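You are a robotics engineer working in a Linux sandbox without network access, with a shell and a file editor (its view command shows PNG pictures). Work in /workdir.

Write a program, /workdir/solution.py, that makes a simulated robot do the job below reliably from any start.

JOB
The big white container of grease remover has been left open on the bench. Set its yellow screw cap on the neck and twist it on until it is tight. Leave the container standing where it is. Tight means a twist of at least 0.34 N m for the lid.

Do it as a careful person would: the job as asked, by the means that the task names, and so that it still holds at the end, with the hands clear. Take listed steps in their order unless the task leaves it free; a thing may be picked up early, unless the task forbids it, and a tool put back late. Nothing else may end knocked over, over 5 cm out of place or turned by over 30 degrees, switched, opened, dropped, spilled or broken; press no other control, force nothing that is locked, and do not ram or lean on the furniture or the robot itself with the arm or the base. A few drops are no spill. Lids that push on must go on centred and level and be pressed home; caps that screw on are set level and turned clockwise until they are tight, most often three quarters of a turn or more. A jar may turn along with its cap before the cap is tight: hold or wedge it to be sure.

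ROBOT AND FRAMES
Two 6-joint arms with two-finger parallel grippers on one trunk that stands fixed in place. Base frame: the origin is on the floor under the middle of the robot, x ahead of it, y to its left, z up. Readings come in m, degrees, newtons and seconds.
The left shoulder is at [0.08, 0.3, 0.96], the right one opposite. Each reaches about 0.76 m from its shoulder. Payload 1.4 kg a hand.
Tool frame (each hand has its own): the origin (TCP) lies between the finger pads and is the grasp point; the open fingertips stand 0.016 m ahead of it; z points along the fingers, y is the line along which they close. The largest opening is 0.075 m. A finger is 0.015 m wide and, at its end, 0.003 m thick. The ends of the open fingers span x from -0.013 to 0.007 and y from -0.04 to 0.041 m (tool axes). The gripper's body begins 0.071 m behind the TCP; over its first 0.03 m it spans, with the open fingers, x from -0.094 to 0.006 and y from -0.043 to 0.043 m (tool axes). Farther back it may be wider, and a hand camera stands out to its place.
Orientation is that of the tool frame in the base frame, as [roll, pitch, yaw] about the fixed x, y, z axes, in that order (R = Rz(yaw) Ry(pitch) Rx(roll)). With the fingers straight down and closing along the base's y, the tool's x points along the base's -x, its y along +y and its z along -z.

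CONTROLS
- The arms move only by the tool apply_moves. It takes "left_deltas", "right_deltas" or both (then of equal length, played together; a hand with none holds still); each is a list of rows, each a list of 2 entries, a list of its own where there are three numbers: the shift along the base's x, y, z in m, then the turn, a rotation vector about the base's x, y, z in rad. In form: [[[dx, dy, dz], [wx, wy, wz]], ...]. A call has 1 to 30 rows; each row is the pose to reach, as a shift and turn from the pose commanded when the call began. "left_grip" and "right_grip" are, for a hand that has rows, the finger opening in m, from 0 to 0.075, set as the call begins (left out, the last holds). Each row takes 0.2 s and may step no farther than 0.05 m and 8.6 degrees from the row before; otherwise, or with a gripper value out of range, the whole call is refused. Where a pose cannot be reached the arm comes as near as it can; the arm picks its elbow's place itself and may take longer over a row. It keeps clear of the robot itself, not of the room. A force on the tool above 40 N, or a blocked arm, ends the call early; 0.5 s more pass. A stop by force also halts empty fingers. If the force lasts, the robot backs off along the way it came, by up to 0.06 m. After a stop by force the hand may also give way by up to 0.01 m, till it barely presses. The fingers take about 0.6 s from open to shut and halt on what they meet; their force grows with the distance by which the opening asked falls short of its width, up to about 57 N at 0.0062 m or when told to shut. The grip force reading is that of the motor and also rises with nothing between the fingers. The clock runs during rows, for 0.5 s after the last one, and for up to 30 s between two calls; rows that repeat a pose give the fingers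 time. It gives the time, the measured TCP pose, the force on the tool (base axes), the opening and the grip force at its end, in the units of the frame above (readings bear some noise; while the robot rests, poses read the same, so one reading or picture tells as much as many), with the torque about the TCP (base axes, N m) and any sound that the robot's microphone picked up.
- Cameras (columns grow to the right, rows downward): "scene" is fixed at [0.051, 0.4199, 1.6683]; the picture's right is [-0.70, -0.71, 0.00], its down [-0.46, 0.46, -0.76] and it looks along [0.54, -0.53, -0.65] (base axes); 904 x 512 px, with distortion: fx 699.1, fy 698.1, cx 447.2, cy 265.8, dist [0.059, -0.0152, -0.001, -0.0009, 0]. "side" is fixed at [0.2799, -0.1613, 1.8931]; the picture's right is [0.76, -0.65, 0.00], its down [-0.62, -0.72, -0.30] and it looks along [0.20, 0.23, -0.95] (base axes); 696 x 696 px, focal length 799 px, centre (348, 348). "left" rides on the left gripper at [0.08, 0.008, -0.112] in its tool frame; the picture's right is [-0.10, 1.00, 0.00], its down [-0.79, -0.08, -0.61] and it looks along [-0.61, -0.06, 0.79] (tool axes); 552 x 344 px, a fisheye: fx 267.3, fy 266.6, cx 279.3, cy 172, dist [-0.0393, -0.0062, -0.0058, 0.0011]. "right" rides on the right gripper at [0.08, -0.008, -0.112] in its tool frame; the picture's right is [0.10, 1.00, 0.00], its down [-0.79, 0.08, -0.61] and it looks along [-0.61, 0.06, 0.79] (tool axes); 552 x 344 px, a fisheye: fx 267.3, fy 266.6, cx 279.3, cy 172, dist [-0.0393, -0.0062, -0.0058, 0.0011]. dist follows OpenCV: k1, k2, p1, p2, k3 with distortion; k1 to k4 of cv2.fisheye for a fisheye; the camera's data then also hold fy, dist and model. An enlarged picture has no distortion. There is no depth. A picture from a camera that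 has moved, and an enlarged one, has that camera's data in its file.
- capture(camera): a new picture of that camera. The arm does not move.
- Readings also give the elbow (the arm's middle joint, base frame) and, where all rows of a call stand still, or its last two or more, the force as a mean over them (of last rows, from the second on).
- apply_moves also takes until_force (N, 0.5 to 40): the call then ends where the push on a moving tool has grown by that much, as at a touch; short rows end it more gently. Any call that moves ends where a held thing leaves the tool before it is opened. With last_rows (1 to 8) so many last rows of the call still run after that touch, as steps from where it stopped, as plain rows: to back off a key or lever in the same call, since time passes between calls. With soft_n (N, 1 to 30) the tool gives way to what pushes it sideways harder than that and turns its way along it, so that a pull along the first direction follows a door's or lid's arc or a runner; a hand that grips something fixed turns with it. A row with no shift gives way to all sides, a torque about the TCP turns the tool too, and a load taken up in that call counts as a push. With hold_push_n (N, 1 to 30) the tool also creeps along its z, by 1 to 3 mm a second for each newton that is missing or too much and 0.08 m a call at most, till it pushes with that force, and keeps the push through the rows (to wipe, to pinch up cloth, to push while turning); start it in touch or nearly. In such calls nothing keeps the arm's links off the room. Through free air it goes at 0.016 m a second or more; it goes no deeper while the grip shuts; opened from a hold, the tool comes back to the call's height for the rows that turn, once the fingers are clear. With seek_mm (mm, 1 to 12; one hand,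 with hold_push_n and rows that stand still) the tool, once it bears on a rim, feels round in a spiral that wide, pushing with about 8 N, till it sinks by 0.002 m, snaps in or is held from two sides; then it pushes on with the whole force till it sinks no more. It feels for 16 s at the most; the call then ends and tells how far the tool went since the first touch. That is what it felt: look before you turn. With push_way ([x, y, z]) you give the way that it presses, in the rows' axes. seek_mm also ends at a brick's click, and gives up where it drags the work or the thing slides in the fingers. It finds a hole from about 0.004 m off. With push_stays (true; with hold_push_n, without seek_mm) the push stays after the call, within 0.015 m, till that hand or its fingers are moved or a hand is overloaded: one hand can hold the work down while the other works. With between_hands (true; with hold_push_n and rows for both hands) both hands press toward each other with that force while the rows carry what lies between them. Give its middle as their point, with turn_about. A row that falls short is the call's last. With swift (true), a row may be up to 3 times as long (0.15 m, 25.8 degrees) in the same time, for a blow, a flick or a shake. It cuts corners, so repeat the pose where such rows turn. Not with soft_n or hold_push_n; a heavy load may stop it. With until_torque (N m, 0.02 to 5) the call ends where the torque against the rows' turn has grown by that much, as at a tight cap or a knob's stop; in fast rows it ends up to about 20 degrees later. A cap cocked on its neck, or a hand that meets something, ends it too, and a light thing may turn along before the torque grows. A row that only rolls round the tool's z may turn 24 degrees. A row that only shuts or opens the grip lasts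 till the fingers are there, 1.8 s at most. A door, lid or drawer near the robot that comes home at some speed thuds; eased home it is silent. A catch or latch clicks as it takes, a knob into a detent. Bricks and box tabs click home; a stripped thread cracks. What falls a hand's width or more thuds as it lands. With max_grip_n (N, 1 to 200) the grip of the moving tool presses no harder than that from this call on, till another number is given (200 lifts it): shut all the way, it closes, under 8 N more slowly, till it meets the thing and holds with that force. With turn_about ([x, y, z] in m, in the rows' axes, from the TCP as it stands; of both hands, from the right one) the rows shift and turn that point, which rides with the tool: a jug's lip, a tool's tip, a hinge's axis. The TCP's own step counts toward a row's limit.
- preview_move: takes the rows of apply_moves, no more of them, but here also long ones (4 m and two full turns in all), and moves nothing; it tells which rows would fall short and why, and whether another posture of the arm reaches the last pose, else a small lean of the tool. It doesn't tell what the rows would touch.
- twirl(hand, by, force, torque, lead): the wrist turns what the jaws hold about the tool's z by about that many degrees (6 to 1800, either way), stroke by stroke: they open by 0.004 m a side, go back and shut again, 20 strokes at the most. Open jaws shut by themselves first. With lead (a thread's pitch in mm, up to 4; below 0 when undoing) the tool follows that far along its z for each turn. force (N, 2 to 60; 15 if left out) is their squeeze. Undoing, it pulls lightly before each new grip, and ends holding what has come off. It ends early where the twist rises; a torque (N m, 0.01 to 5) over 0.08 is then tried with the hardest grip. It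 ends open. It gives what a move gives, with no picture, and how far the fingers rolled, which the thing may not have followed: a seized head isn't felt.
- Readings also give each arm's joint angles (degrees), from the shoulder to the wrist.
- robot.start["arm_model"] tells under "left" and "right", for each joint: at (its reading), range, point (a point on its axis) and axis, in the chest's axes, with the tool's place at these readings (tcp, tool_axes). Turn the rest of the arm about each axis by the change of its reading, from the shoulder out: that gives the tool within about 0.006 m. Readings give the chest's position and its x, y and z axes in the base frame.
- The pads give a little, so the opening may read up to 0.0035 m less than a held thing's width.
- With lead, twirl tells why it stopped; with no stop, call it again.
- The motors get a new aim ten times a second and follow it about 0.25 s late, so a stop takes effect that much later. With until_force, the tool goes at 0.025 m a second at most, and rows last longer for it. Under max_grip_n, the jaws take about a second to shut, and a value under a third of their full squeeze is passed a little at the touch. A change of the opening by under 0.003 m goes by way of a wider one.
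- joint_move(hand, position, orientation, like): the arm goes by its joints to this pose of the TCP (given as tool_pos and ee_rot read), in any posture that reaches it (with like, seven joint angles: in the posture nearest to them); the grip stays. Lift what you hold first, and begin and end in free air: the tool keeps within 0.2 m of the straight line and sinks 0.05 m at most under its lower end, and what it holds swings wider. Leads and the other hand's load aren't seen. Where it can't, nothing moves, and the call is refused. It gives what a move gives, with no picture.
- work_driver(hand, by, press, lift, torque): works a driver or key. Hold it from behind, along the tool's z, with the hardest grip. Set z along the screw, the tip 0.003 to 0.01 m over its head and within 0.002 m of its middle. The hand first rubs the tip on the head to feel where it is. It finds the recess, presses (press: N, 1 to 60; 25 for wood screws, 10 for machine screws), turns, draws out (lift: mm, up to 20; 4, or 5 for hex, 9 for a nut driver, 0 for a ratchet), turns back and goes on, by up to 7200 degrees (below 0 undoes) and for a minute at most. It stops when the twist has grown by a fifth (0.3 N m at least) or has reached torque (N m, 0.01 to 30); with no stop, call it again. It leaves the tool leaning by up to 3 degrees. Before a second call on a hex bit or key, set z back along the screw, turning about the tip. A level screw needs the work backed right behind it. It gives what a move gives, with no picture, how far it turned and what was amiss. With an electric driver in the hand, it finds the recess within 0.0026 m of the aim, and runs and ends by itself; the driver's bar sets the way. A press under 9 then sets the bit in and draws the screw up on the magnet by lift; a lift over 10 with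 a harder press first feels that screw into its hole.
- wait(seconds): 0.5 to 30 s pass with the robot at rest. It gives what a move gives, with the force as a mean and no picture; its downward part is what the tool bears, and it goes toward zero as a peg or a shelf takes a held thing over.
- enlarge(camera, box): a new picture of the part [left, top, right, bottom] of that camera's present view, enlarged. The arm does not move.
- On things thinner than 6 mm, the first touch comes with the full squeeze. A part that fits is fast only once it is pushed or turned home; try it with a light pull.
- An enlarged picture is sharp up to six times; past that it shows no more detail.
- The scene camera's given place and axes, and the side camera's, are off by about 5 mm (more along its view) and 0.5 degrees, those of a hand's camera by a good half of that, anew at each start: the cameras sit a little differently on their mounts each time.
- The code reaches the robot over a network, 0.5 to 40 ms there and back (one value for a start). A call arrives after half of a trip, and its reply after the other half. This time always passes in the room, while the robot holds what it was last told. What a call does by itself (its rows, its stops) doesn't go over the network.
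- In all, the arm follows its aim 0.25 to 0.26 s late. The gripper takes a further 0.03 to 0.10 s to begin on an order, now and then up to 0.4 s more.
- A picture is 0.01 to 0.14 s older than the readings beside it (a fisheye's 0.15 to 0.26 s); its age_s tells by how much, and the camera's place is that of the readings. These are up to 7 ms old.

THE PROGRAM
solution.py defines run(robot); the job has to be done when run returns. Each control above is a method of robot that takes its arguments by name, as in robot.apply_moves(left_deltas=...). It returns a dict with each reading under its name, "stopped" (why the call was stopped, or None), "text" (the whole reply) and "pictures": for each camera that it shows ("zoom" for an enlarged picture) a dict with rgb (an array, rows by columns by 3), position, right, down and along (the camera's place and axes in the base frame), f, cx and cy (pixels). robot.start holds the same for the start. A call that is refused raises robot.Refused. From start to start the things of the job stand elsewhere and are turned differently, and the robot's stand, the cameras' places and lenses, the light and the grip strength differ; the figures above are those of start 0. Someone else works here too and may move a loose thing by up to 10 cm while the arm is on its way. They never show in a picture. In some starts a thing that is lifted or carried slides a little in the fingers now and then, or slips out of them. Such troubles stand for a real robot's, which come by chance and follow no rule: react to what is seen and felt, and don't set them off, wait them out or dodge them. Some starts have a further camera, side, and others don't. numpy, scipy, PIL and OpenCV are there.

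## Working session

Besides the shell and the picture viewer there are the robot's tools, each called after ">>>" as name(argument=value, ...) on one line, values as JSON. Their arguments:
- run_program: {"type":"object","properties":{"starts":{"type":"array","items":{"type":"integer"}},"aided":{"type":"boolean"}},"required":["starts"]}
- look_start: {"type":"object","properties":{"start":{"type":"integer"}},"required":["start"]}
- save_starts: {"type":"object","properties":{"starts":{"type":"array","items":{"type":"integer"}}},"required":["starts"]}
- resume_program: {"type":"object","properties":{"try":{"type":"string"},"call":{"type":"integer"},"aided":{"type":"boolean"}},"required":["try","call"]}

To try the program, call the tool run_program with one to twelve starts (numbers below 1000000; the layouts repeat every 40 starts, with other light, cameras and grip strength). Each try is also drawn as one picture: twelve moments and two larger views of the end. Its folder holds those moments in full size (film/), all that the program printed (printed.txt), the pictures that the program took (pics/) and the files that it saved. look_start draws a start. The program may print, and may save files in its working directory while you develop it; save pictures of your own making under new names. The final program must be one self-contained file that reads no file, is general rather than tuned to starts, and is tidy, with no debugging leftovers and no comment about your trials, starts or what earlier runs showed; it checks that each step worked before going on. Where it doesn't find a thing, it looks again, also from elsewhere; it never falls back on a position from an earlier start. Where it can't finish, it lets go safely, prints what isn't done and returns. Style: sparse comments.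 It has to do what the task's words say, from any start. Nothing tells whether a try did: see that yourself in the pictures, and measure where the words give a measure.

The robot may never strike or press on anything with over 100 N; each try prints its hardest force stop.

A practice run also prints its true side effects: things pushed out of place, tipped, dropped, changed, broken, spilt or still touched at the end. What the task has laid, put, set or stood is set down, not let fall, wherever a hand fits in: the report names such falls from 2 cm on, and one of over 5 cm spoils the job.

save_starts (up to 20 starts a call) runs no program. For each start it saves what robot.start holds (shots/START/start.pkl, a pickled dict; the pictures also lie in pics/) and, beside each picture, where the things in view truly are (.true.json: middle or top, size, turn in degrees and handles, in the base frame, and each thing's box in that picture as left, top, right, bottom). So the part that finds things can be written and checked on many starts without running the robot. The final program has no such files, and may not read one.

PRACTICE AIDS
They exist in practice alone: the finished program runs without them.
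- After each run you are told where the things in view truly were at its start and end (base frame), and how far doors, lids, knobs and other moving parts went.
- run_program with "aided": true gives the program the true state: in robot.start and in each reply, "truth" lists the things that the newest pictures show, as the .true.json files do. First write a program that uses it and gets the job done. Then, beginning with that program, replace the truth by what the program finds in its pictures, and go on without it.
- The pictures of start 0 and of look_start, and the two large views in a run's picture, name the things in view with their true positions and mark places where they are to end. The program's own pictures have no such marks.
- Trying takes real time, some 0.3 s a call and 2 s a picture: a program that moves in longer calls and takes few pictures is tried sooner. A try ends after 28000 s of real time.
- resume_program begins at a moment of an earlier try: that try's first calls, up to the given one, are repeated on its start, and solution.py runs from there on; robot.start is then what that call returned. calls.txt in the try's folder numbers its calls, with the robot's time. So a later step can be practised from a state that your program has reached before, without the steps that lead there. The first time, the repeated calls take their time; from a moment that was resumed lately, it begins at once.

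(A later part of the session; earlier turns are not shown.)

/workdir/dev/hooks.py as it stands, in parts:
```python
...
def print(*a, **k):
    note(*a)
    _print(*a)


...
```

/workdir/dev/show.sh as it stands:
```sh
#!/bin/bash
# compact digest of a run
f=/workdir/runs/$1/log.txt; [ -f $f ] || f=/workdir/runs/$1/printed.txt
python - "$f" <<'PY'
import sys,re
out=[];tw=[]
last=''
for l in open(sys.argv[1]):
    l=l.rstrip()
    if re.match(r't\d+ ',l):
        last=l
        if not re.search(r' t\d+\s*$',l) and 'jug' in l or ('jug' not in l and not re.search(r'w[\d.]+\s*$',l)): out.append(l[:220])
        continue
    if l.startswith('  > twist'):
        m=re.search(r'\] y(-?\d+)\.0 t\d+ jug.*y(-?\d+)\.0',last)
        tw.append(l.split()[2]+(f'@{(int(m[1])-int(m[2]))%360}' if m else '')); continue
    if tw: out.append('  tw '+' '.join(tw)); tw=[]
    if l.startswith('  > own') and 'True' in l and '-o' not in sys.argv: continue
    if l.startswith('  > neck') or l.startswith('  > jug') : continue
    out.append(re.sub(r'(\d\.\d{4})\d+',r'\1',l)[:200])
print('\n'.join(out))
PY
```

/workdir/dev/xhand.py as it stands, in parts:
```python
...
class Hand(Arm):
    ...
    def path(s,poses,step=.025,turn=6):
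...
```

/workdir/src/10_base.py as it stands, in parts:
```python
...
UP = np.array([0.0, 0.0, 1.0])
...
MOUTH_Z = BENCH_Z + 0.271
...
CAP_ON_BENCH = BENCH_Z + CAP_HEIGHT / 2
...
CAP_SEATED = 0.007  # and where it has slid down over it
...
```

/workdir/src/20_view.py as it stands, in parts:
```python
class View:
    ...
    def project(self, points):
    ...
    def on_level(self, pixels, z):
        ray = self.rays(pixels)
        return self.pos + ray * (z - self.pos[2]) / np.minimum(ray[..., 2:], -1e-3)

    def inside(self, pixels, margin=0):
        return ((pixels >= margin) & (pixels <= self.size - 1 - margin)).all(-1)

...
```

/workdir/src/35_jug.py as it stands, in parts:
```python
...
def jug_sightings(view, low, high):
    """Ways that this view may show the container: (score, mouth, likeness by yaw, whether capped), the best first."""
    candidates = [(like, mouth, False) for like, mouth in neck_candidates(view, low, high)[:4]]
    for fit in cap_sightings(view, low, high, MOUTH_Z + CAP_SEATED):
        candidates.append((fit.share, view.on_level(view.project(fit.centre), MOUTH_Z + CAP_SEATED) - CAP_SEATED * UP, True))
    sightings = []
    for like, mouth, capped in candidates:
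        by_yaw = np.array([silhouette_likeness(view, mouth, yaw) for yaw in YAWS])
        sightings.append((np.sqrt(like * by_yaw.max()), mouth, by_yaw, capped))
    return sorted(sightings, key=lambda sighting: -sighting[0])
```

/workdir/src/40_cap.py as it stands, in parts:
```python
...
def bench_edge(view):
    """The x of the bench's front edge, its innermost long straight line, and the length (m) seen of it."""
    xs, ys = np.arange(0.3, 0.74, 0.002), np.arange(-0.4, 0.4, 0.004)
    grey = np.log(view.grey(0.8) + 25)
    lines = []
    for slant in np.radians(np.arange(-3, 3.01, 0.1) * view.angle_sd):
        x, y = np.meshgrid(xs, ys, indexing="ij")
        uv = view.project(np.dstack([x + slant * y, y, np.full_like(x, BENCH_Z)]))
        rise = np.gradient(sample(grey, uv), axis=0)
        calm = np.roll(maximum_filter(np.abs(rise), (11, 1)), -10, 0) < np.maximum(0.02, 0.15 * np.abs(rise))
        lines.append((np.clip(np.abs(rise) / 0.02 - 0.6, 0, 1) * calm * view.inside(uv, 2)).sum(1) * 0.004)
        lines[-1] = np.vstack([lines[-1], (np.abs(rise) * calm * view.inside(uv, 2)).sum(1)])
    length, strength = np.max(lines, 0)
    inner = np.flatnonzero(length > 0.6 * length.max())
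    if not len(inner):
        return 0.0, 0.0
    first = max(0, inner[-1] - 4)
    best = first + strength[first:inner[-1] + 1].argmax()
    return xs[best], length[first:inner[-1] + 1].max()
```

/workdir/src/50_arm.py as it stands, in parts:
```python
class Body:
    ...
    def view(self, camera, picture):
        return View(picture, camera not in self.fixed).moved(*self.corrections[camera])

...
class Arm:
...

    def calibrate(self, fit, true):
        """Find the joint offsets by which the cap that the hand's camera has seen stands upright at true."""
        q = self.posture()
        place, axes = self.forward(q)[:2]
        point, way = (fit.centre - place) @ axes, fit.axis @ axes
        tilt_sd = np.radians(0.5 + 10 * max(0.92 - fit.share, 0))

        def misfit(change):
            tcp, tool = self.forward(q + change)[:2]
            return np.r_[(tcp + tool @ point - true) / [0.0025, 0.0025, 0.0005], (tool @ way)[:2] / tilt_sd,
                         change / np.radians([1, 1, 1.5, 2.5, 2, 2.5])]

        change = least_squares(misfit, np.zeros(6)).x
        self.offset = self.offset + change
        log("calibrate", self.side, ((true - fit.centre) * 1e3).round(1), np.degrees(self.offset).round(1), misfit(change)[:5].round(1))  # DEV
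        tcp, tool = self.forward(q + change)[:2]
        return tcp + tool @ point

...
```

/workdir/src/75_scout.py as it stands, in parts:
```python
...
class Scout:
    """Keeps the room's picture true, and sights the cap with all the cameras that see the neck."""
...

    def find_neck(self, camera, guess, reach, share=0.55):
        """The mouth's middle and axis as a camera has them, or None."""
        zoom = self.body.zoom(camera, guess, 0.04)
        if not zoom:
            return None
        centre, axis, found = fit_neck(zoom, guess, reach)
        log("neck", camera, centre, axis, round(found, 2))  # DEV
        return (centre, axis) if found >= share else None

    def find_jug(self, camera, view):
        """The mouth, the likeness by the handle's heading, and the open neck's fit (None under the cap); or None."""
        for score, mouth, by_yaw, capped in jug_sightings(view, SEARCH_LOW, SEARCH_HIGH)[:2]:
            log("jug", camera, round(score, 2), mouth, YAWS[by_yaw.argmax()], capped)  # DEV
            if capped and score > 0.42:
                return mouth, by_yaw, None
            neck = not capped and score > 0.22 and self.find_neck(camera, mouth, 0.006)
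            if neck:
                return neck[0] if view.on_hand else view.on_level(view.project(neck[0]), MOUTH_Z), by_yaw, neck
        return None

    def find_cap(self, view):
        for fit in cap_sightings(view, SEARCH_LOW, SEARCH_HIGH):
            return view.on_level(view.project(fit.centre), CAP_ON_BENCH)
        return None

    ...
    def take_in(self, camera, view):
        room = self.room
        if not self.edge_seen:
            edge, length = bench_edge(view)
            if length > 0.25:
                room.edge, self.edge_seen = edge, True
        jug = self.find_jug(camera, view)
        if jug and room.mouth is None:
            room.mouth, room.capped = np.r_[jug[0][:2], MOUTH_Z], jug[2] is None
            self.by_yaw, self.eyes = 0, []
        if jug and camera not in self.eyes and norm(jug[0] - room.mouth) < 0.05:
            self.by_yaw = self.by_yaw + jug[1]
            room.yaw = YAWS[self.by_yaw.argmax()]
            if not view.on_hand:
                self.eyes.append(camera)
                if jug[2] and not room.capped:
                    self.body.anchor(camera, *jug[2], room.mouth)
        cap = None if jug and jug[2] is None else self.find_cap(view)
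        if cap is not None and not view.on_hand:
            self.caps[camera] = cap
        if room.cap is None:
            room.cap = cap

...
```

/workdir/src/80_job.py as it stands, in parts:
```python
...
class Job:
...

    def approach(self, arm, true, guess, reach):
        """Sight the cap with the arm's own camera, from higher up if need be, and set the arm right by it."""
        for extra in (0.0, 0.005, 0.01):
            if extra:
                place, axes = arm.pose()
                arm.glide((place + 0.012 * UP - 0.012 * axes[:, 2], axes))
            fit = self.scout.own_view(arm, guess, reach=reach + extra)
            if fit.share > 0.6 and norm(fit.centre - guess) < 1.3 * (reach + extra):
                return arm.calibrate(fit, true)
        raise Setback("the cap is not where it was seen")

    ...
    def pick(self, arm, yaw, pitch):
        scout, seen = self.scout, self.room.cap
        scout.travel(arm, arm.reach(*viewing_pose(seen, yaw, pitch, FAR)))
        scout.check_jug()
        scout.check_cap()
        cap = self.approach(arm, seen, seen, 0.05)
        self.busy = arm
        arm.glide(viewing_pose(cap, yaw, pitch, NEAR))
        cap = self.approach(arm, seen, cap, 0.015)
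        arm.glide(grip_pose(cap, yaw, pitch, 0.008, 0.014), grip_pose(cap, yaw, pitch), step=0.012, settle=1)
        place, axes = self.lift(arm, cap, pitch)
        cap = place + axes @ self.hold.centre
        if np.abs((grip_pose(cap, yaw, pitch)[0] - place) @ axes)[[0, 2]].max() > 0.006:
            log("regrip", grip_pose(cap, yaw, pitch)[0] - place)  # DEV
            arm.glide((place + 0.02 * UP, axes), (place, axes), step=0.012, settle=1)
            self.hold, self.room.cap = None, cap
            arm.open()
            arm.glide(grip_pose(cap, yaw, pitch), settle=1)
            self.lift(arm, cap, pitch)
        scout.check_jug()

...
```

```bash
cd /workdir && python - <<'E'
import sys
sys.path.insert(0,'dev'); from sub import sub
sub('src/75_scout.py',
("self.find_neck(camera, mouth, 0.006)","self.find_neck(camera, mouth, 0.006, 0.75 if view.on_hand else 0.55)"),
("def find_neck(self, camera, guess, reach, share=0.55):","def find_neck(self, camera, guess, reach, share=0.55):"),
("                return neck[0] if view.on_hand else view.on_level(view.project(neck[0]), MOUTH_Z), by_yaw, neck","                return view.levelled(neck[0], MOUTH_Z), by_yaw, neck"),
("            return view.on_level(view.project(fit.centre), CAP_ON_BENCH)","            return view.levelled(fit.centre, CAP_ON_BENCH)"),
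("        if not self.edge_seen:\n            edge","        if not self.edge_seen and not view.on_hand:\n            edge"),
("room.mouth, room.capped = np.r_[jug[0][:2], MOUTH_Z], jug[2] is None","room.mouth, room.capped = jug[0], jug[2] is None"),
)
sub('src/20_view.py',("    def inside(self, pixels",'''    def levelled(self, point, z):
        """A point seen here, set at its known height; a hand's camera tells its distance better than its dip."""
        return np.r_[point[:2], z] if self.on_hand else self.on_level(self.project(point), z)

    def inside(self, pixels'''))
sub('src/35_jug.py',("view.on_level(view.project(fit.centre), MOUTH_Z + CAP_SEATED) - CAP_SEATED * UP","view.levelled(fit.centre, MOUTH_Z + CAP_SEATED) - CAP_SEATED * UP"))
sub('src/40_cap.py',("np.radians(np.arange(-3, 3.01, 0.1) * view.angle_sd)","np.radians(np.arange(-1.5, 1.51, 0.05))"))
sub('src/50_arm.py',("def calibrate(self, fit, true):","def calibrate(self, fit, true, doubt):"),("/ [0.0025, 0.0025, 0.0005]","/ [doubt, doubt, 0.0005]"))
sub('src/80_job.py',("def approach(self, arm, true, guess, reach):","def approach(self, arm, true, guess, reach, doubt=0.0025):"),
("arm.calibrate(fit, true)","arm.calibrate(fit, true, doubt)"),
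("        cap = self.approach(arm, seen, seen, 0.05)\n","        doubt = 0.0025 if scout.caps else 0.03\n        cap = self.approach(arm, seen, seen, 0.05, doubt)\n"),
("cap = self.approach(arm, seen, cap, 0.015)","cap = self.approach(arm, seen, cap, 0.015, doubt)"))
E
cat > dev/f_blind.py <<'E'
FAULT = {}
_jinit, _find_cap, _find_jug = Job.__init__, Scout.find_cap, Scout.find_jug
def jinit(self, robot):
    _jinit(self, robot)
    t = [t for t in robot.start["truth"] if t["name"].startswith("grease")][0]
    FAULT["kind"] = PLAN.get(round(t["centre"][0], 3), "noside")
    if "noside" in FAULT["kind"]:
        self.body.fixed.remove("side")
    print("FAULT", FAULT["kind"])
def find_cap(self, view):
    return None if "cap" in FAULT["kind"] and not view.on_hand else _find_cap(self, view)
def find_jug(self, camera, view):
    return None if "jug" in FAULT["kind"] and not view.on_hand else _find_jug(self, camera, view)
Job.__init__, Scout.find_cap, Scout.find_jug = jinit, find_cap, find_jug
PLAN = {0.601: "cap", 0.672: "cap noside", 0.744: "cap noside", 0.656: "cap noside", 0.751: "cap", 0.63: "jug", 0.59: "jug", 0.611: "cap jug", 0.695: "jug"}
E
python dev/build.py dev/f_blind.py
```

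```text
1751 lines
```

>>> run_program(starts=[0,1,4,12,18,9,13,14,2,85,87], aided=true)

```text
start 0: the program ran to its end; ended at 387 s after 288 calls; force stops 0; side effects: none; picture: runs/042_start0/film.png
truly, at the start (base frame, m): grease remover container middle [0.601, 0.112, 0.941], turned 92.0 degrees; lid middle [0.58, -0.046, 0.811], turned -90.0 degrees; tool drawer middle [0.653, -0.18, 0.687], slid to 0.0 (shut 0.0, open 0.36); inspection pad middle [0.812, -0.2, 0.804], turned -87.0 degrees
truly, at the end (base frame, m): grease remover container middle [0.602, 0.113, 0.941], turned 82.0 degrees; lid middle [0.602, 0.113, 1.076], turned -39.0 degrees; tool drawer middle [0.653, -0.18, 0.687], slid to 0.0 (shut 0.0, open 0.36); inspection pad middle [0.812, -0.2, 0.804], turned -87.0 degrees
truly, parts that move: tool drawer slides from 0 (shut) to 360 (open) mm: 0 at the start, 0 to 0 on the way, 0 at the end; height gauge lever turns from 0 (shut) to 60 (open) degrees: -0 at the start, -0 to -0 on the way, -0 at the end; gauge platen slides from 0 (shut) to 55 (open) mm: -0 at the start, -0 to -0 on the way, -0 at the end; height gauge zero button slides from 0 (shut) to 4 (open) mm: -0 at the start, -0 to -0 on the way, -0 at the end
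FAULT cap
Done: the cap is on the container and tight.

start 1: the program ran to its end; ended at 394 s after 292 calls; force stops 0; side effects: none; picture: runs/042_start1/film.png
truly, at the start (base frame, m): grease remover container middle [0.672, 0.284, 0.941], turned 116.0 degrees; lid middle [0.63, 0.13, 0.811], turned -90.0 degrees; tool drawer middle [0.703, -0.08, 0.687], slid to 0.0 (shut 0.0, open 0.36)
truly, at the end (base frame, m): grease remover container middle [0.671, 0.282, 0.941], turned 111.0 degrees; lid middle [0.671, 0.282, 1.076], turned -34.0 degrees; tool drawer middle [0.703, -0.08, 0.687], slid to 0.0 (shut 0.0, open 0.36)
truly, parts that move: tool drawer slides from 0 (shut) to 360 (open) mm: 0 at the start, 0 to 0 on the way, 0 at the end; height gauge lever turns from 0 (shut) to 60 (open) degrees: -0 at the start, -0 to -0 on the way, -0 at the end; gauge platen slides from 0 (shut) to 55 (open) mm: -0 at the start, -0 to -0 on the way, -0 at the end
FAULT cap noside
Done: the cap is on the container and tight.

start 4: the program ran to its end; ended at 405 s after 289 calls; force stops 0; side effects: none; picture: runs/042_start4/film.png
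truly, at the start (base frame, m): grease remover container middle [0.744, 0.12, 0.941], turned 173.0 degrees; lid middle [0.667, -0.09, 0.811], turned -90.0 degrees; tool drawer middle [0.703, -0.13, 0.687], slid to 0.0 (shut 0.0, open 0.36)
truly, at the end (base frame, m): grease remover container middle [0.744, 0.119, 0.941], turned 168.0 degrees; tool drawer middle [0.703, -0.13, 0.687], slid to 0.0 (shut 0.0, open 0.36); lid middle [0.744, 0.119, 1.076], turned 25.0 degrees
truly, parts that move: tool drawer slides from 0 (shut) to 360 (open) mm: 0 at the start, 0 to 0 on the way, 0 at the end; height gauge lever turns from 0 (shut) to 60 (open) degrees: -0 at the start, -0 to -0 on the way, -0 at the end; gauge platen slides from 0 (shut) to 55 (open) mm: -0 at the start, -0 to -0 on the way, -0 at the end; gauge start button slides from 0 (shut) to 4 (open) mm: -0 at the start, -0 to -0 on the way, -0 at the end; height gauge zero button slides from 0 (shut) to 4 (open) mm: -0 at the start, -0 to -0 on the way, -0 at the end; mastering button slides from 0 (shut) to 4 (open) mm: -0 at the start, -0 to -0 on the way, -0 at the end; reset button slides from 0 (shut) to 4 (open) mm: -0 at the start, -0 to -0 on the way, -0 at the end; air valve turns from 0 (shut) to 90 (open) degrees: 0 at the start, 0 to 0 on the way, 0 at the end
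FAULT cap noside
Done: the cap is on the container and tight.

start 12: the program ran to its end; ended at 468 s after 312 calls; force stops 0; side effects: none; picture: runs/042_start12/film.png
truly, at the start (base frame, m): grease remover container middle [0.656, -0.075, 0.941], turned -169.0 degrees; lid middle [0.68, -0.283, 0.811], turned -90.0 degrees; tool drawer middle [0.753, -0.13, 0.687], slid to 0.0 (shut 0.0, open 0.36)
truly, at the end (base frame, m): grease remover container middle [0.656, -0.074, 0.941], turned -178.0 degrees; lid middle [0.656, -0.074, 1.076], turned 27.0 degrees; tool drawer middle [0.753, -0.13, 0.687], slid to 0.0 (shut 0.0, open 0.36)
truly, parts that move: tool drawer slides from 0 (shut) to 360 (open) mm: 0 at the start, 0 to 0 on the way, 0 at the end; air valve turns from 0 (shut) to 90 (open) degrees: 0 at the start, 0 to 0 on the way, 0 at the end; height gauge lever turns from 0 (shut) to 60 (open) degrees: -0 at the start, -0 to -0 on the way, -0 at the end; belt speed dial turns from 0 (shut) to 120 (open) degrees: 60 at the start, 60 to 60 on the way, 60 at the end; reset button slides from 0 (shut) to 4 (open) mm: -0 at the start, -0 to -0 on the way, -0 at the end; emergency stop button slides from 0 (shut) to 8 (open) mm: 0 at the start, 0 to 0 on the way, 0 at the end; gauge platen slides from 0 (shut) to 55 (open) mm: -0 at the start, -0 to -0 on the way, -0 at the end
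FAULT cap noside
Done: the cap is on the container and tight.

start 18: the program ran to its end; ended at 410 s after 313 calls; force stops 0; side effects: none; picture: runs/042_start18/film.png
truly, at the start (base frame, m): grease remover container middle [0.751, 0.104, 0.941], turned -103.0 degrees; lid middle [0.665, -0.09, 0.811], turned -90.0 degrees; tool drawer middle [0.703, -0.13, 0.687], slid to 0.0 (shut 0.0, open 0.36)
truly, at the end (base frame, m): grease remover container middle [0.759, 0.111, 0.941], turned -117.0 degrees; tool drawer middle [0.703, -0.13, 0.687], slid to 0.0 (shut 0.0, open 0.36); lid middle [0.759, 0.111, 1.076], turned -1.0 degrees
truly, parts that move: tool drawer slides from 0 (shut) to 360 (open) mm: 0 at the start, 0 to 0 on the way, 0 at the end; height gauge lever turns from 0 (shut) to 60 (open) degrees: -0 at the start, -0 to -0 on the way, -0 at the end; gauge platen slides from 0 (shut) to 55 (open) mm: -0 at the start, -0 to -0 on the way, -0 at the end; air valve turns from 0 (shut) to 90 (open) degrees: 0 at the start, 0 to 0 on the way, 0 at the end; gauge start button slides from 0 (shut) to 4 (open) mm: -0 at the start, -0 to -0 on the way, -0 at the end; mastering button slides from 0 (shut) to 4 (open) mm: -0 at the start, -0 to -0 on the way, -0 at the end; height gauge zero button slides from 0 (shut) to 4 (open) mm: -0 at the start, -0 to -0 on the way, -0 at the end; reset button slides from 0 (shut) to 4 (open) mm: -0 at the start, -0 to -0 on the way, -0 at the end
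FAULT cap
Done: the cap is on the container and tight.

start 9: the program ran to its end; ended at 949 s after 546 calls; force stops 0; side effects: none; picture: runs/042_start9/film.png
truly, at the start (base frame, m): grease remover container middle [0.63, -0.05, 0.941], turned -132.0 degrees; lid middle [0.63, -0.243, 0.811], turned -90.0 degrees; tool drawer middle [0.703, -0.13, 0.687], slid to 0.0 (shut 0.0, open 0.36)
truly, at the end (base frame, m): grease remover container middle [0.63, -0.05, 0.941], turned -132.0 degrees; lid middle [0.579, -0.242, 0.811], turned -73.0 degrees; tool drawer middle [0.703, -0.13, 0.687], slid to 0.0 (shut 0.0, open 0.36)
truly, parts that move: tool drawer slides from 0 (shut) to 360 (open) mm: 0 at the start, 0 to 0 on the way, 0 at the end; air valve turns from 0 (shut) to 90 (open) degrees: 0 at the start, 0 to 0 on the way, 0 at the end; height gauge lever turns from 0 (shut) to 60 (open) degrees: -0 at the start, -0 to -0 on the way, -0 at the end; gauge platen slides from 0 (shut) to 55 (open) mm: -0 at the start, -0 to -0 on the way, -0 at the end; belt speed dial turns from 0 (shut) to 120 (open) degrees: 60 at the start, 60 to 60 on the way, 60 at the end; reset button slides from 0 (shut) to 4 (open) mm: -0 at the start, -0 to -0 on the way, -0 at the end
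FAULT jug
Setback: the cap in the hand is not clearly seen.
Setback: the cap in the hand is not clearly seen.
Setback: the right arm finds no way to carry the cap.
Setback: the cap in the hand is not clearly seen.
Setback: the cap in the hand is not clearly seen.
Setback: the cap in the hand is not clearly seen.
Setback: the cap in the hand is not clearly seen.
Not done: the cap is not screwed on.

start 13: the program ran to its end; ended at 1156 s after 699 calls; force stops 0; side effects: none; picture: runs/042_start13/film.png
truly, at the start (base frame, m): grease remover container middle [0.59, 0.006, 0.941], turned -79.0 degrees; lid middle [0.63, -0.201, 0.811], turned -90.0 degrees; tool drawer middle [0.703, -0.13, 0.687], slid to 0.0 (shut 0.0, open 0.36)
truly, at the end (base frame, m): grease remover container middle [0.59, 0.006, 0.941], turned -88.0 degrees; tool drawer middle [0.703, -0.13, 0.687], slid to 0.0 (shut 0.0, open 0.36); lid middle [0.59, 0.006, 1.076], turned -18.0 degrees
truly, parts that move: tool drawer slides from 0 (shut) to 360 (open) mm: 0 at the start, 0 to 0 on the way, 0 at the end; air valve turns from 0 (shut) to 90 (open) degrees: 0 at the start, 0 to 0 on the way, 0 at the end; height gauge lever turns from 0 (shut) to 60 (open) degrees: -0 at the start, -0 to -0 on the way, -0 at the end; gauge platen slides from 0 (shut) to 55 (open) mm: -0 at the start, -0 to -0 on the way, -0 at the end; reset button slides from 0 (shut) to 4 (open) mm: -0 at the start, -0 to -0 on the way, -0 at the end; mastering button slides from 0 (shut) to 4 (open) mm: -0 at the start, -0 to -0 on the way, -0 at the end; belt speed dial turns from 0 (shut) to 120 (open) degrees: 60 at the start, 60 to 60 on the way, 60 at the end
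FAULT jug
Setback: the cap in the hand is not clearly seen.
Setback: the cap in the hand is not clearly seen.
Setback: the cap in the hand is not clearly seen.
Setback: the cap in the hand is not clearly seen.
Setback: the cap in the hand is not clearly seen.
Setback: the cap in the hand is not clearly seen.
Done: the cap is on the container and tight.

start 14: the program ran to its end; ended at 1838 s after 1114 calls; force stops 0; side effects: none; picture: runs/042_start14/film.png
truly, at the start (base frame, m): grease remover container middle [0.611, 0.083, 0.941], turned -128.0 degrees; lid middle [0.54, -0.09, 0.811], turned -90.0 degrees; tool drawer middle [0.653, -0.13, 0.687], slid to 0.0 (shut 0.0, open 0.36)
truly, at the end (base frame, m): grease remover container middle [0.608, 0.082, 0.941], turned -133.0 degrees; lid middle [0.608, 0.082, 1.076], turned -122.0 degrees; tool drawer middle [0.653, -0.13, 0.687], slid to 0.0 (shut 0.0, open 0.36)
truly, parts that move: tool drawer slides from 0 (shut) to 360 (open) mm: 0 at the start, 0 to 0 on the way, 0 at the end; height gauge lever turns from 0 (shut) to 60 (open) degrees: -0 at the start, -0 to -0 on the way, -0 at the end; gauge platen slides from 0 (shut) to 55 (open) mm: -0 at the start, -0 to -0 on the way, -0 at the end; air valve turns from 0 (shut) to 90 (open) degrees: 0 at the start, 0 to 0 on the way, 0 at the end
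FAULT cap jug
Setback: the cap in the hand is not clearly seen.
Setback: the cap in the hand is not clearly seen.
Setback: the cap in the hand is not clearly seen.
Setback: the cap does not come to lie where it can be gripped.
Setback: the cap in the hand is not clearly seen.
Setback: the cap does not come to lie where it can be gripped.
Done: the cap is on the container and tight.

start 2: the program ran to its end; ended at 777 s after 433 calls; force stops 0; side effects: none; picture: runs/042_start2/film.png
truly, at the start (base frame, m): grease remover container middle [0.695, 0.095, 0.941], turned -58.0 degrees; lid middle [0.619, -0.14, 0.811], turned -90.0 degrees; tool drawer middle [0.753, -0.18, 0.687], slid to 0.0 (shut 0.0, open 0.36)
truly, at the end (base frame, m): grease remover container middle [0.695, 0.095, 0.941], turned -58.0 degrees; lid middle [0.639, -0.059, 0.811], turned -146.0 degrees; tool drawer middle [0.753, -0.18, 0.687], slid to 0.0 (shut 0.0, open 0.36)
truly, parts that move: tool drawer slides from 0 (shut) to 360 (open) mm: 0 at the start, 0 to 0 on the way, 0 at the end; height gauge lever turns from 0 (shut) to 60 (open) degrees: -0 at the start, -0 to -0 on the way, -0 at the end; gauge platen slides from 0 (shut) to 55 (open) mm: -0 at the start, -0 to -0 on the way, -0 at the end
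FAULT jug
Setback: the neck is no longer where it was.
Setback: the cap in the hand is not clearly seen.
Setback: the cap in the hand is not clearly seen.
Setback: the cap in the hand is not clearly seen.
Setback: the cap in the hand is not clearly seen.
Setback: the cap in the hand is not clearly seen.
Setback: the cap in the hand is not clearly seen.
Not done: the cap is not screwed on.

start 85: the program ran to its end; ended at 326 s after 271 calls; force stops 0; side effects: none; picture: runs/042_start85/film.png
truly, at the start (base frame, m): grease remover container middle [0.754, 0.102, 0.941], turned 78.0 degrees; lid middle [0.63, 0.033, 0.811], turned -90.0 degrees; tool drawer middle [0.703, -0.13, 0.687], slid to 0.0 (shut 0.0, open 0.36)
truly, at the end (base frame, m): grease remover container middle [0.75, 0.098, 0.941], turned 70.0 degrees; tool drawer middle [0.703, -0.13, 0.687], slid to 0.0 (shut 0.0, open 0.36); lid middle [0.749, 0.098, 1.076], turned 7.0 degrees
truly, parts that move: tool drawer slides from 0 (shut) to 360 (open) mm: 0 at the start, 0 to 0 on the way, 0 at the end; height gauge lever turns from 0 (shut) to 60 (open) degrees: -0 at the start, -0 to -0 on the way, -0 at the end; gauge platen slides from 0 (shut) to 55 (open) mm: -0 at the start, -0 to -0 on the way, -0 at the end; height gauge zero button slides from 0 (shut) to 4 (open) mm: -0 at the start, -0 to -0 on the way, -0 at the end; gauge start button slides from 0 (shut) to 4 (open) mm: -0 at the start, -0 to -0 on the way, -0 at the end
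FAULT noside
Done: the cap is on the container and tight.

start 87: the program ran to its end; ended at 578 s after 417 calls; force stops 0; side effects: none; picture: runs/042_start87/film.png
truly, at the start (base frame, m): grease remover container middle [0.641, -0.022, 0.941], turned 16.0 degrees; lid middle [0.58, -0.18, 0.811], turned -90.0 degrees; tool drawer middle [0.653, -0.18, 0.687], slid to 0.0 (shut 0.0, open 0.36); inspection pad middle [0.812, -0.2, 0.804], turned -87.0 degrees
truly, at the end (base frame, m): grease remover container middle [0.639, -0.038, 0.941], turned 3.0 degrees; tool drawer middle [0.653, -0.18, 0.687], slid to 0.0 (shut 0.0, open 0.36); lid middle [0.639, -0.038, 1.076], turned 24.0 degrees; inspection pad middle [0.812, -0.2, 0.804], turned -87.0 degrees
truly, parts that move: tool drawer slides from 0 (shut) to 360 (open) mm: 0 at the start, 0 to 0 on the way, 0 at the end; height gauge lever turns from 0 (shut) to 60 (open) degrees: -0 at the start, -0 to -0 on the way, -0 at the end; air valve turns from 0 (shut) to 90 (open) degrees: 0 at the start, 0 to 0 on the way, 0 at the end; gauge platen slides from 0 (shut) to 55 (open) mm: -0 at the start, -0 to -0 on the way, -0 at the end; mastering button slides from 0 (shut) to 4 (open) mm: -0 at the start, -0 to -0 on the way, -0 at the end; gauge start button slides from 0 (shut) to 4 (open) mm: -0 at the start, -0 to -0 on the way, -0 at the end; height gauge zero button slides from 0 (shut) to 4 (open) mm: -0 at the start, -0 to -0 on the way, -0 at the end
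FAULT noside
Setback: the container has been moved.
Setback: the container has been moved.
Setback: the cap in the hand is not clearly seen.
Setback: the cap in the hand is not clearly seen.
Done: the cap is on the container and tight.
```

```bash
cd /workdir && bash dev/show.sh 042_start87 | cut -c1-190 | head -70; grep -E "> (jug|neck)|Setback" runs/042_start87/log.txt | cut -c1-140 | head -50
```

```text
FAULT noside
  > survey 0.4920 [ 0.6477 -0.0142  1.071 ] 18 False [ 0.5912 -0.1698  0.811 ] ['scene']
  > plan right 8 None
  > stage right 47 37.7760 [ 0.543 -0.18   0.811] 13.9524
  > calibrate right [  6.5   8.  -15.7] [ 1.4  2.8 -1.6 -0.   2.1  2.7] [-2.  -0.8  0.  -2.  -0.9]
  > calibrate right [8.6 0.5 4.3] [ 1.8  3.5 -4.1  1.8  4.   4.1] [-1.4 -0.4 -0.1 -1.5 -0.7]
  > regrip [-0.0033 -0.0043 -0.004 ]
  > survey 0.4920 [ 0.6477 -0.0142  1.071 ] 18 False [ 0.549  -0.1784  0.811 ] ['scene']
  > plan right 8 -18.0355
Setback: the container has been moved.
  > survey 0.4920 [ 0.6477 -0.0142  1.071 ] 18 False [ 0.5488 -0.179   0.811 ] ['scene']
  > plan left 5 -4.4199
Setback: the container has been moved.
  > survey 0.4920 [ 0.6499 -0.0194  1.071 ] 18 False [ 0.5488 -0.1796  0.811 ] ['scene']
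  > plan right 8 -10.1656
  > calibrate right [ 13.1  -0.8 -13.8] [-1.6  3.  -2.3  0.5 -2.6 -2.6] [-2.3 -0.1  0.2 -0.8 -0.2]
  > calibrate right [ 5.5 10.5  2.5] [-1.2  3.4 -3.4  0.7 -4.  -3.1] [-0.4 -0.2  0.  -0.6 -0.2]
  > checkpoint standoff call 107
  > held True [0.67] [-71.5 -37.4  35.5] tilt [0.7 0.1] 0.7 err 11.6 surprise [  3.1  -1.  -14. ] 2.6 lid rel[-73 -32 40] y-80.0 t2 jug[0.643 -0.027] y21.0 t0
Setback: the cap in the hand is not clearly seen.
  > survey 0.4920 [ 0.6499 -0.0194  1.071 ] 18 False [0.5516 0.1215 0.811 ] ['scene']
  > plan left 5 4.0473
  > calibrate left [ 12.4  17.9 -10.4] [-2.5  1.8 -2.   2.  -0.8 -0.8] [-1.8 -0.1  0.1 -1.2 -0. ]
  > calibrate left [ 3.9 -4.5  2.5] [-2.6  1.9 -3.   3.  -1.8 -1.1] [-0.4  0.1 -0.  -0.5  0. ]
  > regrip [-0.0037 -0.0015 -0.0064]
  > checkpoint standoff call 178
  > held False [0.07] [-34.4  50.4  51. ] tilt [ 3.6 -0.8] 3.7 err 20.09 surprise [34.  14.9 -3.7] 2.3 lid rel[-70 32 47] y-109.0 t2 jug[0.643 -0.027] y21.0 t0
Setback: the cap in the hand is not clearly seen.
  > survey 0.4920 [ 0.6499 -0.0194  1.071 ] 18 False [ 0.5435 -0.1793  0.811 ] ['scene']
  > plan right 8 -9.9837
  > calibrate right [ 12.7  -1.7 -13.6] [-1.7  3.  -2.2  0.5 -2.5 -2.3] [-2.3 -0.1  0.2 -0.8 -0.2]
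  > calibrate right [ 5.  10.4  2.2] [-1.3  3.3 -3.3  0.8 -3.9 -3.1] [-0.4 -0.2  0.  -0.7 -0.3]
  > regrip [-0.0058  0.0006 -0.0062]
  > checkpoint standoff call 243
  > held True [0.57 0.18] [-74.4 -29.6  44.1] tilt [ 0.  -0.7] 0.7 err 0.57 surprise [-0.9  7.2 -7.3] 1.9 lid rel[-72 -33 42] y-58.0 t2 jug[0.643 -0.027] y21.0 t0
  > held True [0.64 0.03] [ 2.7  3.  42.3] tilt [ 1.2 -0.2] 1.2 err 0.78 surprise [1.9 2.8 1.9] 1.3 lid rel[3 4 43] y-57.0 t2 jug[0.643 -0.027] y21.0 t0
  > held True [0.6  0.11] [-0.1  0.  29.7] tilt [-0.1  0.6] 0.6 err 0.67 surprise [ 0.2 -0.4 -2. ] 0.4 lid rel[0 1 30] y-57.0 t1 jug[0.643 -0.027] y21.0 t0
  > held True [0.52 0.19] [-0.  -0.1 14.2] tilt [-0.6  0.1] 0.6 err 0.56 surprise [-0.4 -0.   1.7] 0.5 lid rel[0 0 14] y-57.0 t1 jug[0.643 -0.027] y21.0 t0
  > held True [0.59 0.2 ] [ 0.2 -1.   7.1] tilt [-0.4  0.3] 0.4 err 0.5 surprise [ 0.6 -0.7  0.3] 0.9 lid rel[0 0 7] y-57.0 t0 jug[0.643 -0.027] y21.0 t0
  > held True [0.6 0.2] [ 0.2 -1.1  7. ] tilt [-0.7  0.2] 0.7 err 0.52 surprise [ 1.  -1.   1.3] 1.2 lid rel[0 0 7] y-56.0 t0 jug[0.643 -0.027] y21.0 t0
  > checkpoint seated call 268
  > turning 8 55.4371 -4.5628
  > calibrate right [ 1.3  9.8 -7.8] [-0.9  4.4 -5.5  4.2 -4.3 -0.8] [-1.6 -0.9 -0.2 -1.5 -0.6]
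  > idle [0.05 0.05 0.05 0.07 0.09 0.1  0.1 ]
  tw -0.03@277 0.06@271 -0.04@265 -0.08@260 0.03@254 0.02@249 0.07@243 0.05@237 -0.01@230 -0.0@224 -0.0@223
  > stroke 61.4350 0.0438 0.0 False
  tw -0.01@216 0.04@210 0.06@204 0.02@198 -0.05@192 -0.02@188 0.07@182 -0.01@175 -0.02@169 -0.01@163 -0.08@161
  > stroke 123.4280 0.0371 0.0 False
  tw 0.01@155 -0.03@149 0.02@143 0.01@137 -0.05@131 -0.01@127 0.04@121 0.01@115 -0.04@109 -0.03@103 -0.0@101
  > stroke 185.3220 0.0104 0.0 False
  tw 0.01@96 0.03@89 0.03@83 -0.03@78 -0.0@72 -0.02@69 -0.02@62 0.04@56 -0.04@50 -0.01@44 0.03@43
  > stroke 247.2599 0.0204 0.0 False
  tw 0.1@37 0.26@32 0.14@29 0.36@28 0.45@25 0.41@23 0.42@22 0.48@22 0.48@21
  > stroke 280.6350 0.4571 24.0 True
  > held True [0.82 0.53] [ -4.9 -10.6   4.9] tilt [0.5 1.7] 1.8 err 0.37 surprise [ -4.9 -10.6  -2.1] 1.8 lid rel[0 0 5] y24.0 t0 jug[0.639 -0.038] y3.0 t0
  > survey 0.4920 [ 0.6446 -0.0285  1.071 ] 6 True None ['scene']
Done: the cap is on the container and tight.
  > jug scene 0.5 [ 0.65  -0.015  1.071] 18 False
  > neck scene [ 0.6489 -0.0159  1.0695] [-0.0016 -0.0012  1.    ] 0.86
  > jug scene 0.51 [ 0.65  -0.015  1.071] 18 False
  > neck scene [ 0.6478 -0.0144  1.0708] [-0.0014 -0.001   1.    ] 0.89
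  > jug scene 0.52 [ 0.65  -0.015  1.071] 18 False
  > neck scene [ 0.6477 -0.0142  1.071 ] [-0.0015 -0.0012  1.    ] 0.88
  > jug scene 0.5 [ 0.65  -0.015  1.071] 18 False
  > neck scene [ 0.6477 -0.0143  1.071 ] [-0.0015 -0.0012  1.    ] 0.86
  > jug scene 0.44 [ 0.65  -0.015  1.071] 84 False
  > neck scene [ 0.6479 -0.0145  1.0707] [-0.0014 -0.001   1.    ] 0.89
Setback: the container has been moved.
  > jug scene 0.52 [ 0.65  -0.015  1.071] 18 False
  > neck scene [ 0.6477 -0.0143  1.0709] [-0.0014 -0.0011  1.    ] 0.86
  > jug scene 0.51 [ 0.65  -0.015  1.071] 18 False
  > neck scene [ 0.6477 -0.0143  1.0709] [-0.0013 -0.001   1.    ] 0.87
  > neck right [ 0.6399 -0.0213  1.0867] [-0.0802  0.0019  0.9968] 0.7
  > neck right [ 0.648  -0.0128  1.07  ] [-0.0083 -0.0002  1.    ] 0.77
  > jug scene 0.53 [ 0.6525 -0.02    1.071 ] 18 False
  > neck scene [ 0.6496 -0.0195  1.0712] [-0.0011 -0.001   1.    ] 0.89
Setback: the container has been moved.
  > jug scene 0.51 [ 0.6525 -0.02    1.071 ] 18 False
  > neck scene [ 0.6496 -0.019   1.0713] [-0.001  -0.0011  1.    ] 0.89
  > jug scene 0.47 [ 0.6525 -0.02    1.071 ] 24 False
  > neck scene [ 0.6499 -0.0194  1.071 ] [-0.001 -0.001  1.   ] 0.9
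  > neck left [ 0.6365 -0.025   1.0816] [-0.0425 -0.0101  0.999 ] 0.94
  > neck left [ 0.6501 -0.02    1.0708] [-0.0016  0.      1.    ] 0.9
  > jug scene 0.48 [ 0.6525 -0.02    1.071 ] 24 False
  > neck scene [ 0.6499 -0.0194  1.071 ] [-0.0009 -0.001   1.    ] 0.89
  > jug scene 0.48 [ 0.6525 -0.02    1.071 ] 24 False
  > neck scene [ 0.6498 -0.0193  1.0711] [-0.0009 -0.001   1.    ] 0.88
  > neck left [ 0.6505 -0.0207  1.0702] [-0.0043  0.0014  1.    ] 0.94
Setback: the cap in the hand is not clearly seen.
  > jug scene 0.49 [ 0.6525 -0.02    1.071 ] 18 False
  > neck scene [ 0.6508 -0.0211  1.0697] [-0.0009 -0.0006  1.    ] 0.87
  > jug scene 0.5 [ 0.6525 -0.02    1.071 ] 18 False
  > neck scene [ 0.6498 -0.0193  1.0711] [-0.0008 -0.0009  1.    ] 0.89
  > jug scene 0.55 [ 0.6525 -0.02    1.071 ] 18 False
  > neck scene [ 0.6494 -0.0188  1.0716] [-0.0006 -0.0008  1.    ] 0.85
  > jug scene 0.52 [ 0.6525 -0.02    1.071 ] 18 False
  > neck scene [ 0.6499 -0.0195  1.071 ] [-0.0008 -0.0009  1.    ] 0.87
  > neck right [ 0.6385 -0.0313  1.0854] [-0.0612 -0.0021  0.9981] 0.93
  > neck right [ 0.6498 -0.0197  1.0712] [ 0.0004 -0.0009  1.    ] 0.94
  > jug scene 0.53 [ 0.6525 -0.02    1.071 ] 18 False
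  > neck scene [ 0.6499 -0.0195  1.071 ] [-0.0008 -0.0009  1.    ] 0.88
  > jug scene 0.5 [ 0.6525 -0.02    1.071 ] 18 False
  > neck scene [ 0.6499 -0.0195  1.0709] [-0.0008 -0.0009  1.    ] 0.89
  > neck right [ 0.6498 -0.0191  1.0711] [-0.0011  0.001   1.    ] 0.92
Setback: the cap in the hand is not clearly seen.
  > jug scene 0.4 [ 0.65  -0.02   1.071] 18 False
  > neck scene [ 0.6512 -0.0212  1.0695] [-0.0009 -0.0005  1.    ] 0.79
```

```bash
cd /workdir && for s in 9 2 13; do echo == $s; grep -E "> held|Setback" runs/042_start$s/log.txt | cut -c1-200 | head -22; done
```

```text
== 9
  > held True [0.52] [-80.7 -54.1  42.6] tilt [-0.  -4.5] 4.5 err 3.76 surprise [ -7.3 -23.2  -9.9] 5.0 lid [0.55 -0.092 1.122] y-74.0 t0 jug[0.63 -0.05] y-132.0 t0
Setback: the cap in the hand is not clearly seen.
  > held True [0.77] [-78.8 -42.8  49.3] tilt [0.4 2.2] 2.3 err 3.42 surprise [ -5.5 -12.7  -3.6] 1.2 lid [0.55 -0.09 1.122] y-91.0 t1 jug[0.63 -0.05] y-132.0 t0
Setback: the cap in the hand is not clearly seen.
Setback: the right arm finds no way to carry the cap.
  > held True [0.75] [-77.6 -44.6  49.4] tilt [0.5 1.4] 1.5 err 3.89 surprise [ -5.7 -12.9  -1.9] 0.9 lid [0.552 -0.093 1.121] y-106.0 t1 jug[0.63 -0.05] y-132.0 t0
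Setback: the cap in the hand is not clearly seen.
  > held True [0.66] [-77.6  33.4  51.4] tilt [ 0.7 -1. ] 1.2 err 7.1 surprise [ -8.5 -10.4  -2. ] 0.9 lid rel[-78 32 52] y-100.0 t1 jug[0.63 -0.05] y-132.0 t0
Setback: the cap in the hand is not clearly seen.
  > held True [0.85] [-75.1  30.3  50.2] tilt [ 0.5 -1.3] 1.4 err 2.59 surprise [ -6.8 -12.5  -3.9] 0.4 lid rel[-75 30 50] y-94.0 t0 jug[0.63 -0.05] y-132.0 t0
  > held True [0.77] [-1.1 -2.8 39.1] tilt [-0.5  0.3] 0.6 err 3.62 surprise [-1.3 -3.  -0.7] 0.4 lid rel[-1 -4 39] y-94.0 t1 jug[0.63 -0.05] y-132.0 t0
Setback: the cap in the hand is not clearly seen.
  > held True [0.76] [-82.1 -45.   54.2] tilt [-0.5  0.9] 1.0 err 6.43 surprise [ -8.8 -15.4  -0.4] 1.1 lid [0.548 -0.091 1.127] y-57.0 t0 jug[0.63 -0.05] y-132.0 t0
Setback: the cap in the hand is not clearly seen.
== 2
Setback: the neck is no longer where it was.
  > held True [0.68] [-70.   25.5  49.3] tilt [ 4.6 -1.4] 4.8 err 8.07 surprise [ 5.6  1.4 -1.5] 0.1 lid rel[-72 23 49] y-95.0 t4 jug[0.695 0.095] y-58.0 t0
Setback: the cap in the hand is not clearly seen.
  > held True [0.61] [-73.4  29.8  52.6] tilt [ 1.7 -0.3] 1.7 err 6.72 surprise [ 3.   2.2 -1.6] 0.6 lid rel[-74 28 53] y-95.0 t2 jug[0.695 0.095] y-58.0 t0
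Setback: the cap in the hand is not clearly seen.
  > held True [0.7] [-74.3  24.4  47.7] tilt [ 2.1 -0.3] 2.1 err 8.93 surprise [ 2.1 -0.9 -0.3] 0.5 lid rel[-75 25 46] y-111.0 t2 jug[0.695 0.095] y-58.0 t0
Setback: the cap in the hand is not clearly seen.
  > held True [0.86] [-76.4  27.5  45.7] tilt [ 3.5 -1.1] 3.7 err 3.85 surprise [ 1.7  0.9 -1.8] 0.2 lid rel[-77 25 45] y-134.0 t3 jug[0.695 0.095] y-58.0 t0
Setback: the cap in the hand is not clearly seen.
  > held True [0.54] [-74.8  26.   54.6] tilt [ 4.  -0.7] 4.1 err 13.32 surprise [ 1.5 -1.5  1. ] 0.7 lid rel[-75 27 52] y-149.0 t3 jug[0.695 0.095] y-58.0 t0
Setback: the cap in the hand is not clearly seen.
  > held True [0.71] [-75.6  26.1  53.9] tilt [ 1.1 -0.2] 1.2 err 9.9 surprise [ 0.6 -1.4 -0.4] 0.4 lid rel[-75 27 52] y-149.0 t1 jug[0.695 0.095] y-58.0 t0
Setback: the cap in the hand is not clearly seen.
== 13
  > held True [0.66] [-64.5 -43.1  59.3] tilt [2.4 3.2] 4.0 err 4.05 surprise [ 1.  -4.6  3.1] 1.7 lid rel[-66 -34 62] y-73.0 t1 jug[0.59 0.006] y-79.0 t0
Setback: the cap in the hand is not clearly seen.
  > held True [0.74] [-75.1  40.2  51.4] tilt [ 0.7 -0.6] 1.0 err 5.96 surprise [-3.  -0.6 -0.9] 0.4 lid rel[-75 39 52] y-107.0 t1 jug[0.59 0.006] y-79.0 t0
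Setback: the cap in the hand is not clearly seen.
  > held True [0.73] [-68.8  40.3  47.3] tilt [ 0.8 -0.8] 1.1 err 4.08 surprise [ 1.5  2.8 -3.9] 0.7 lid rel[-69 41 47] y-98.0 t0 jug[0.59 0.006] y-79.0 t0
Setback: the cap in the hand is not clearly seen.
  > held True [0.79] [-73.4 -36.   60.8] tilt [-2.4  1.9] 3.0 err 3.13 surprise [-5.2  1.7 15.5] 6.0 lid [0.516 -0.027 1.132] y-64.0 t3 jug[0.59 0.006] y-79.0 t0
Setback: the cap in the hand is not clearly seen.
  > held True [0.64] [-65.4 -38.   60.7] tilt [-4.1 -1. ] 4.3 err 4.19 surprise [ 0.9 -2.3  3. ] 0.9 lid rel[-68 -29 63] y-94.0 t5 jug[0.59 0.006] y-79.0 t0
Setback: the cap in the hand is not clearly seen.
  > held True [0.72] [-77.3  40.5  49.6] tilt [ 0.3 -1.1] 1.2 err 3.93 surprise [-4.2  0.1 -3.1] 1.2 lid [0.513 0.046 1.122] y-128.0 t1 jug[0.59 0.006] y-79.0 t0
Setback: the cap in the hand is not clearly seen.
  > held True [0.93] [-68.4  43.5  47.9] tilt [ 6.1 -5.1] 8.0 err 2.25 surprise [ 2.7  3.9 -2.9] 2.9 lid rel[-68 43 48] y-108.0 t7 jug[0.59 0.006] y-79.0 t0
  > held True [0.82] [ 1.4  3.3 35.4] tilt [ 0.5 -0.5] 0.7 err 2.25 surprise [ 1.2  2.3 -0.1] 0.2 lid rel[1 2 36] y-108.0 t1 jug[0.59 0.006] y-79.0 t0
  > held True [0.82] [ 0.8  1.5 29.4] tilt [-0.  -0.2] 0.2 err 2.12 surprise [0.3 0.2 0.3] 0.2 lid rel[0 0 30] y-108.0 t1 jug[0.59 0.006] y-79.0 t0
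  > held True [0.82] [ 0.7  1.  29.2] tilt [-0.  -0.4] 0.4 err 2.16 surprise [ 0.1 -0.  -0.7] 0.1 lid rel[0 -1 30] y-107.0 t1 jug[0.59 0.006] y-79.0 t0
  > held True [0.87] [ 0.4 -0.5 22.8] tilt [-1.5  0.8] 1.7 err 2.06 surprise [-0.4  0.9  1. ] 0.2 lid rel[0 -3 24] y-107.0 t3 jug[0.59 0.006] y-79.0 t0
  > held True [0.82] [0.6 0.7 8.4] tilt [-0.  -0.3] 0.3 err 2.09 surprise [-0.1  0.5  0.2] 0.0 lid rel[0 -1 10] y-107.0 t1 jug[0.59 0.006] y-79.0 t0
  > held True [0.83] [0.5 1.2 6.5] tilt [-0.2 -1.4] 1.4 err 2.04 surprise [-0.8 -1.   1. ] 0.5 lid rel[0 0 7] y-107.0 t0 jug[0.59 0.006] y-79.0 t0
  > held True [1.11] [0.1 0.4 3.4] tilt [-0.3 -1.2] 1.2 err 1.4 surprise [ 0.1  0.4 -3.6] 1.2 lid rel[0 0 5] y-18.0 t0 jug[0.59 0.006] y-88.0 t0
```

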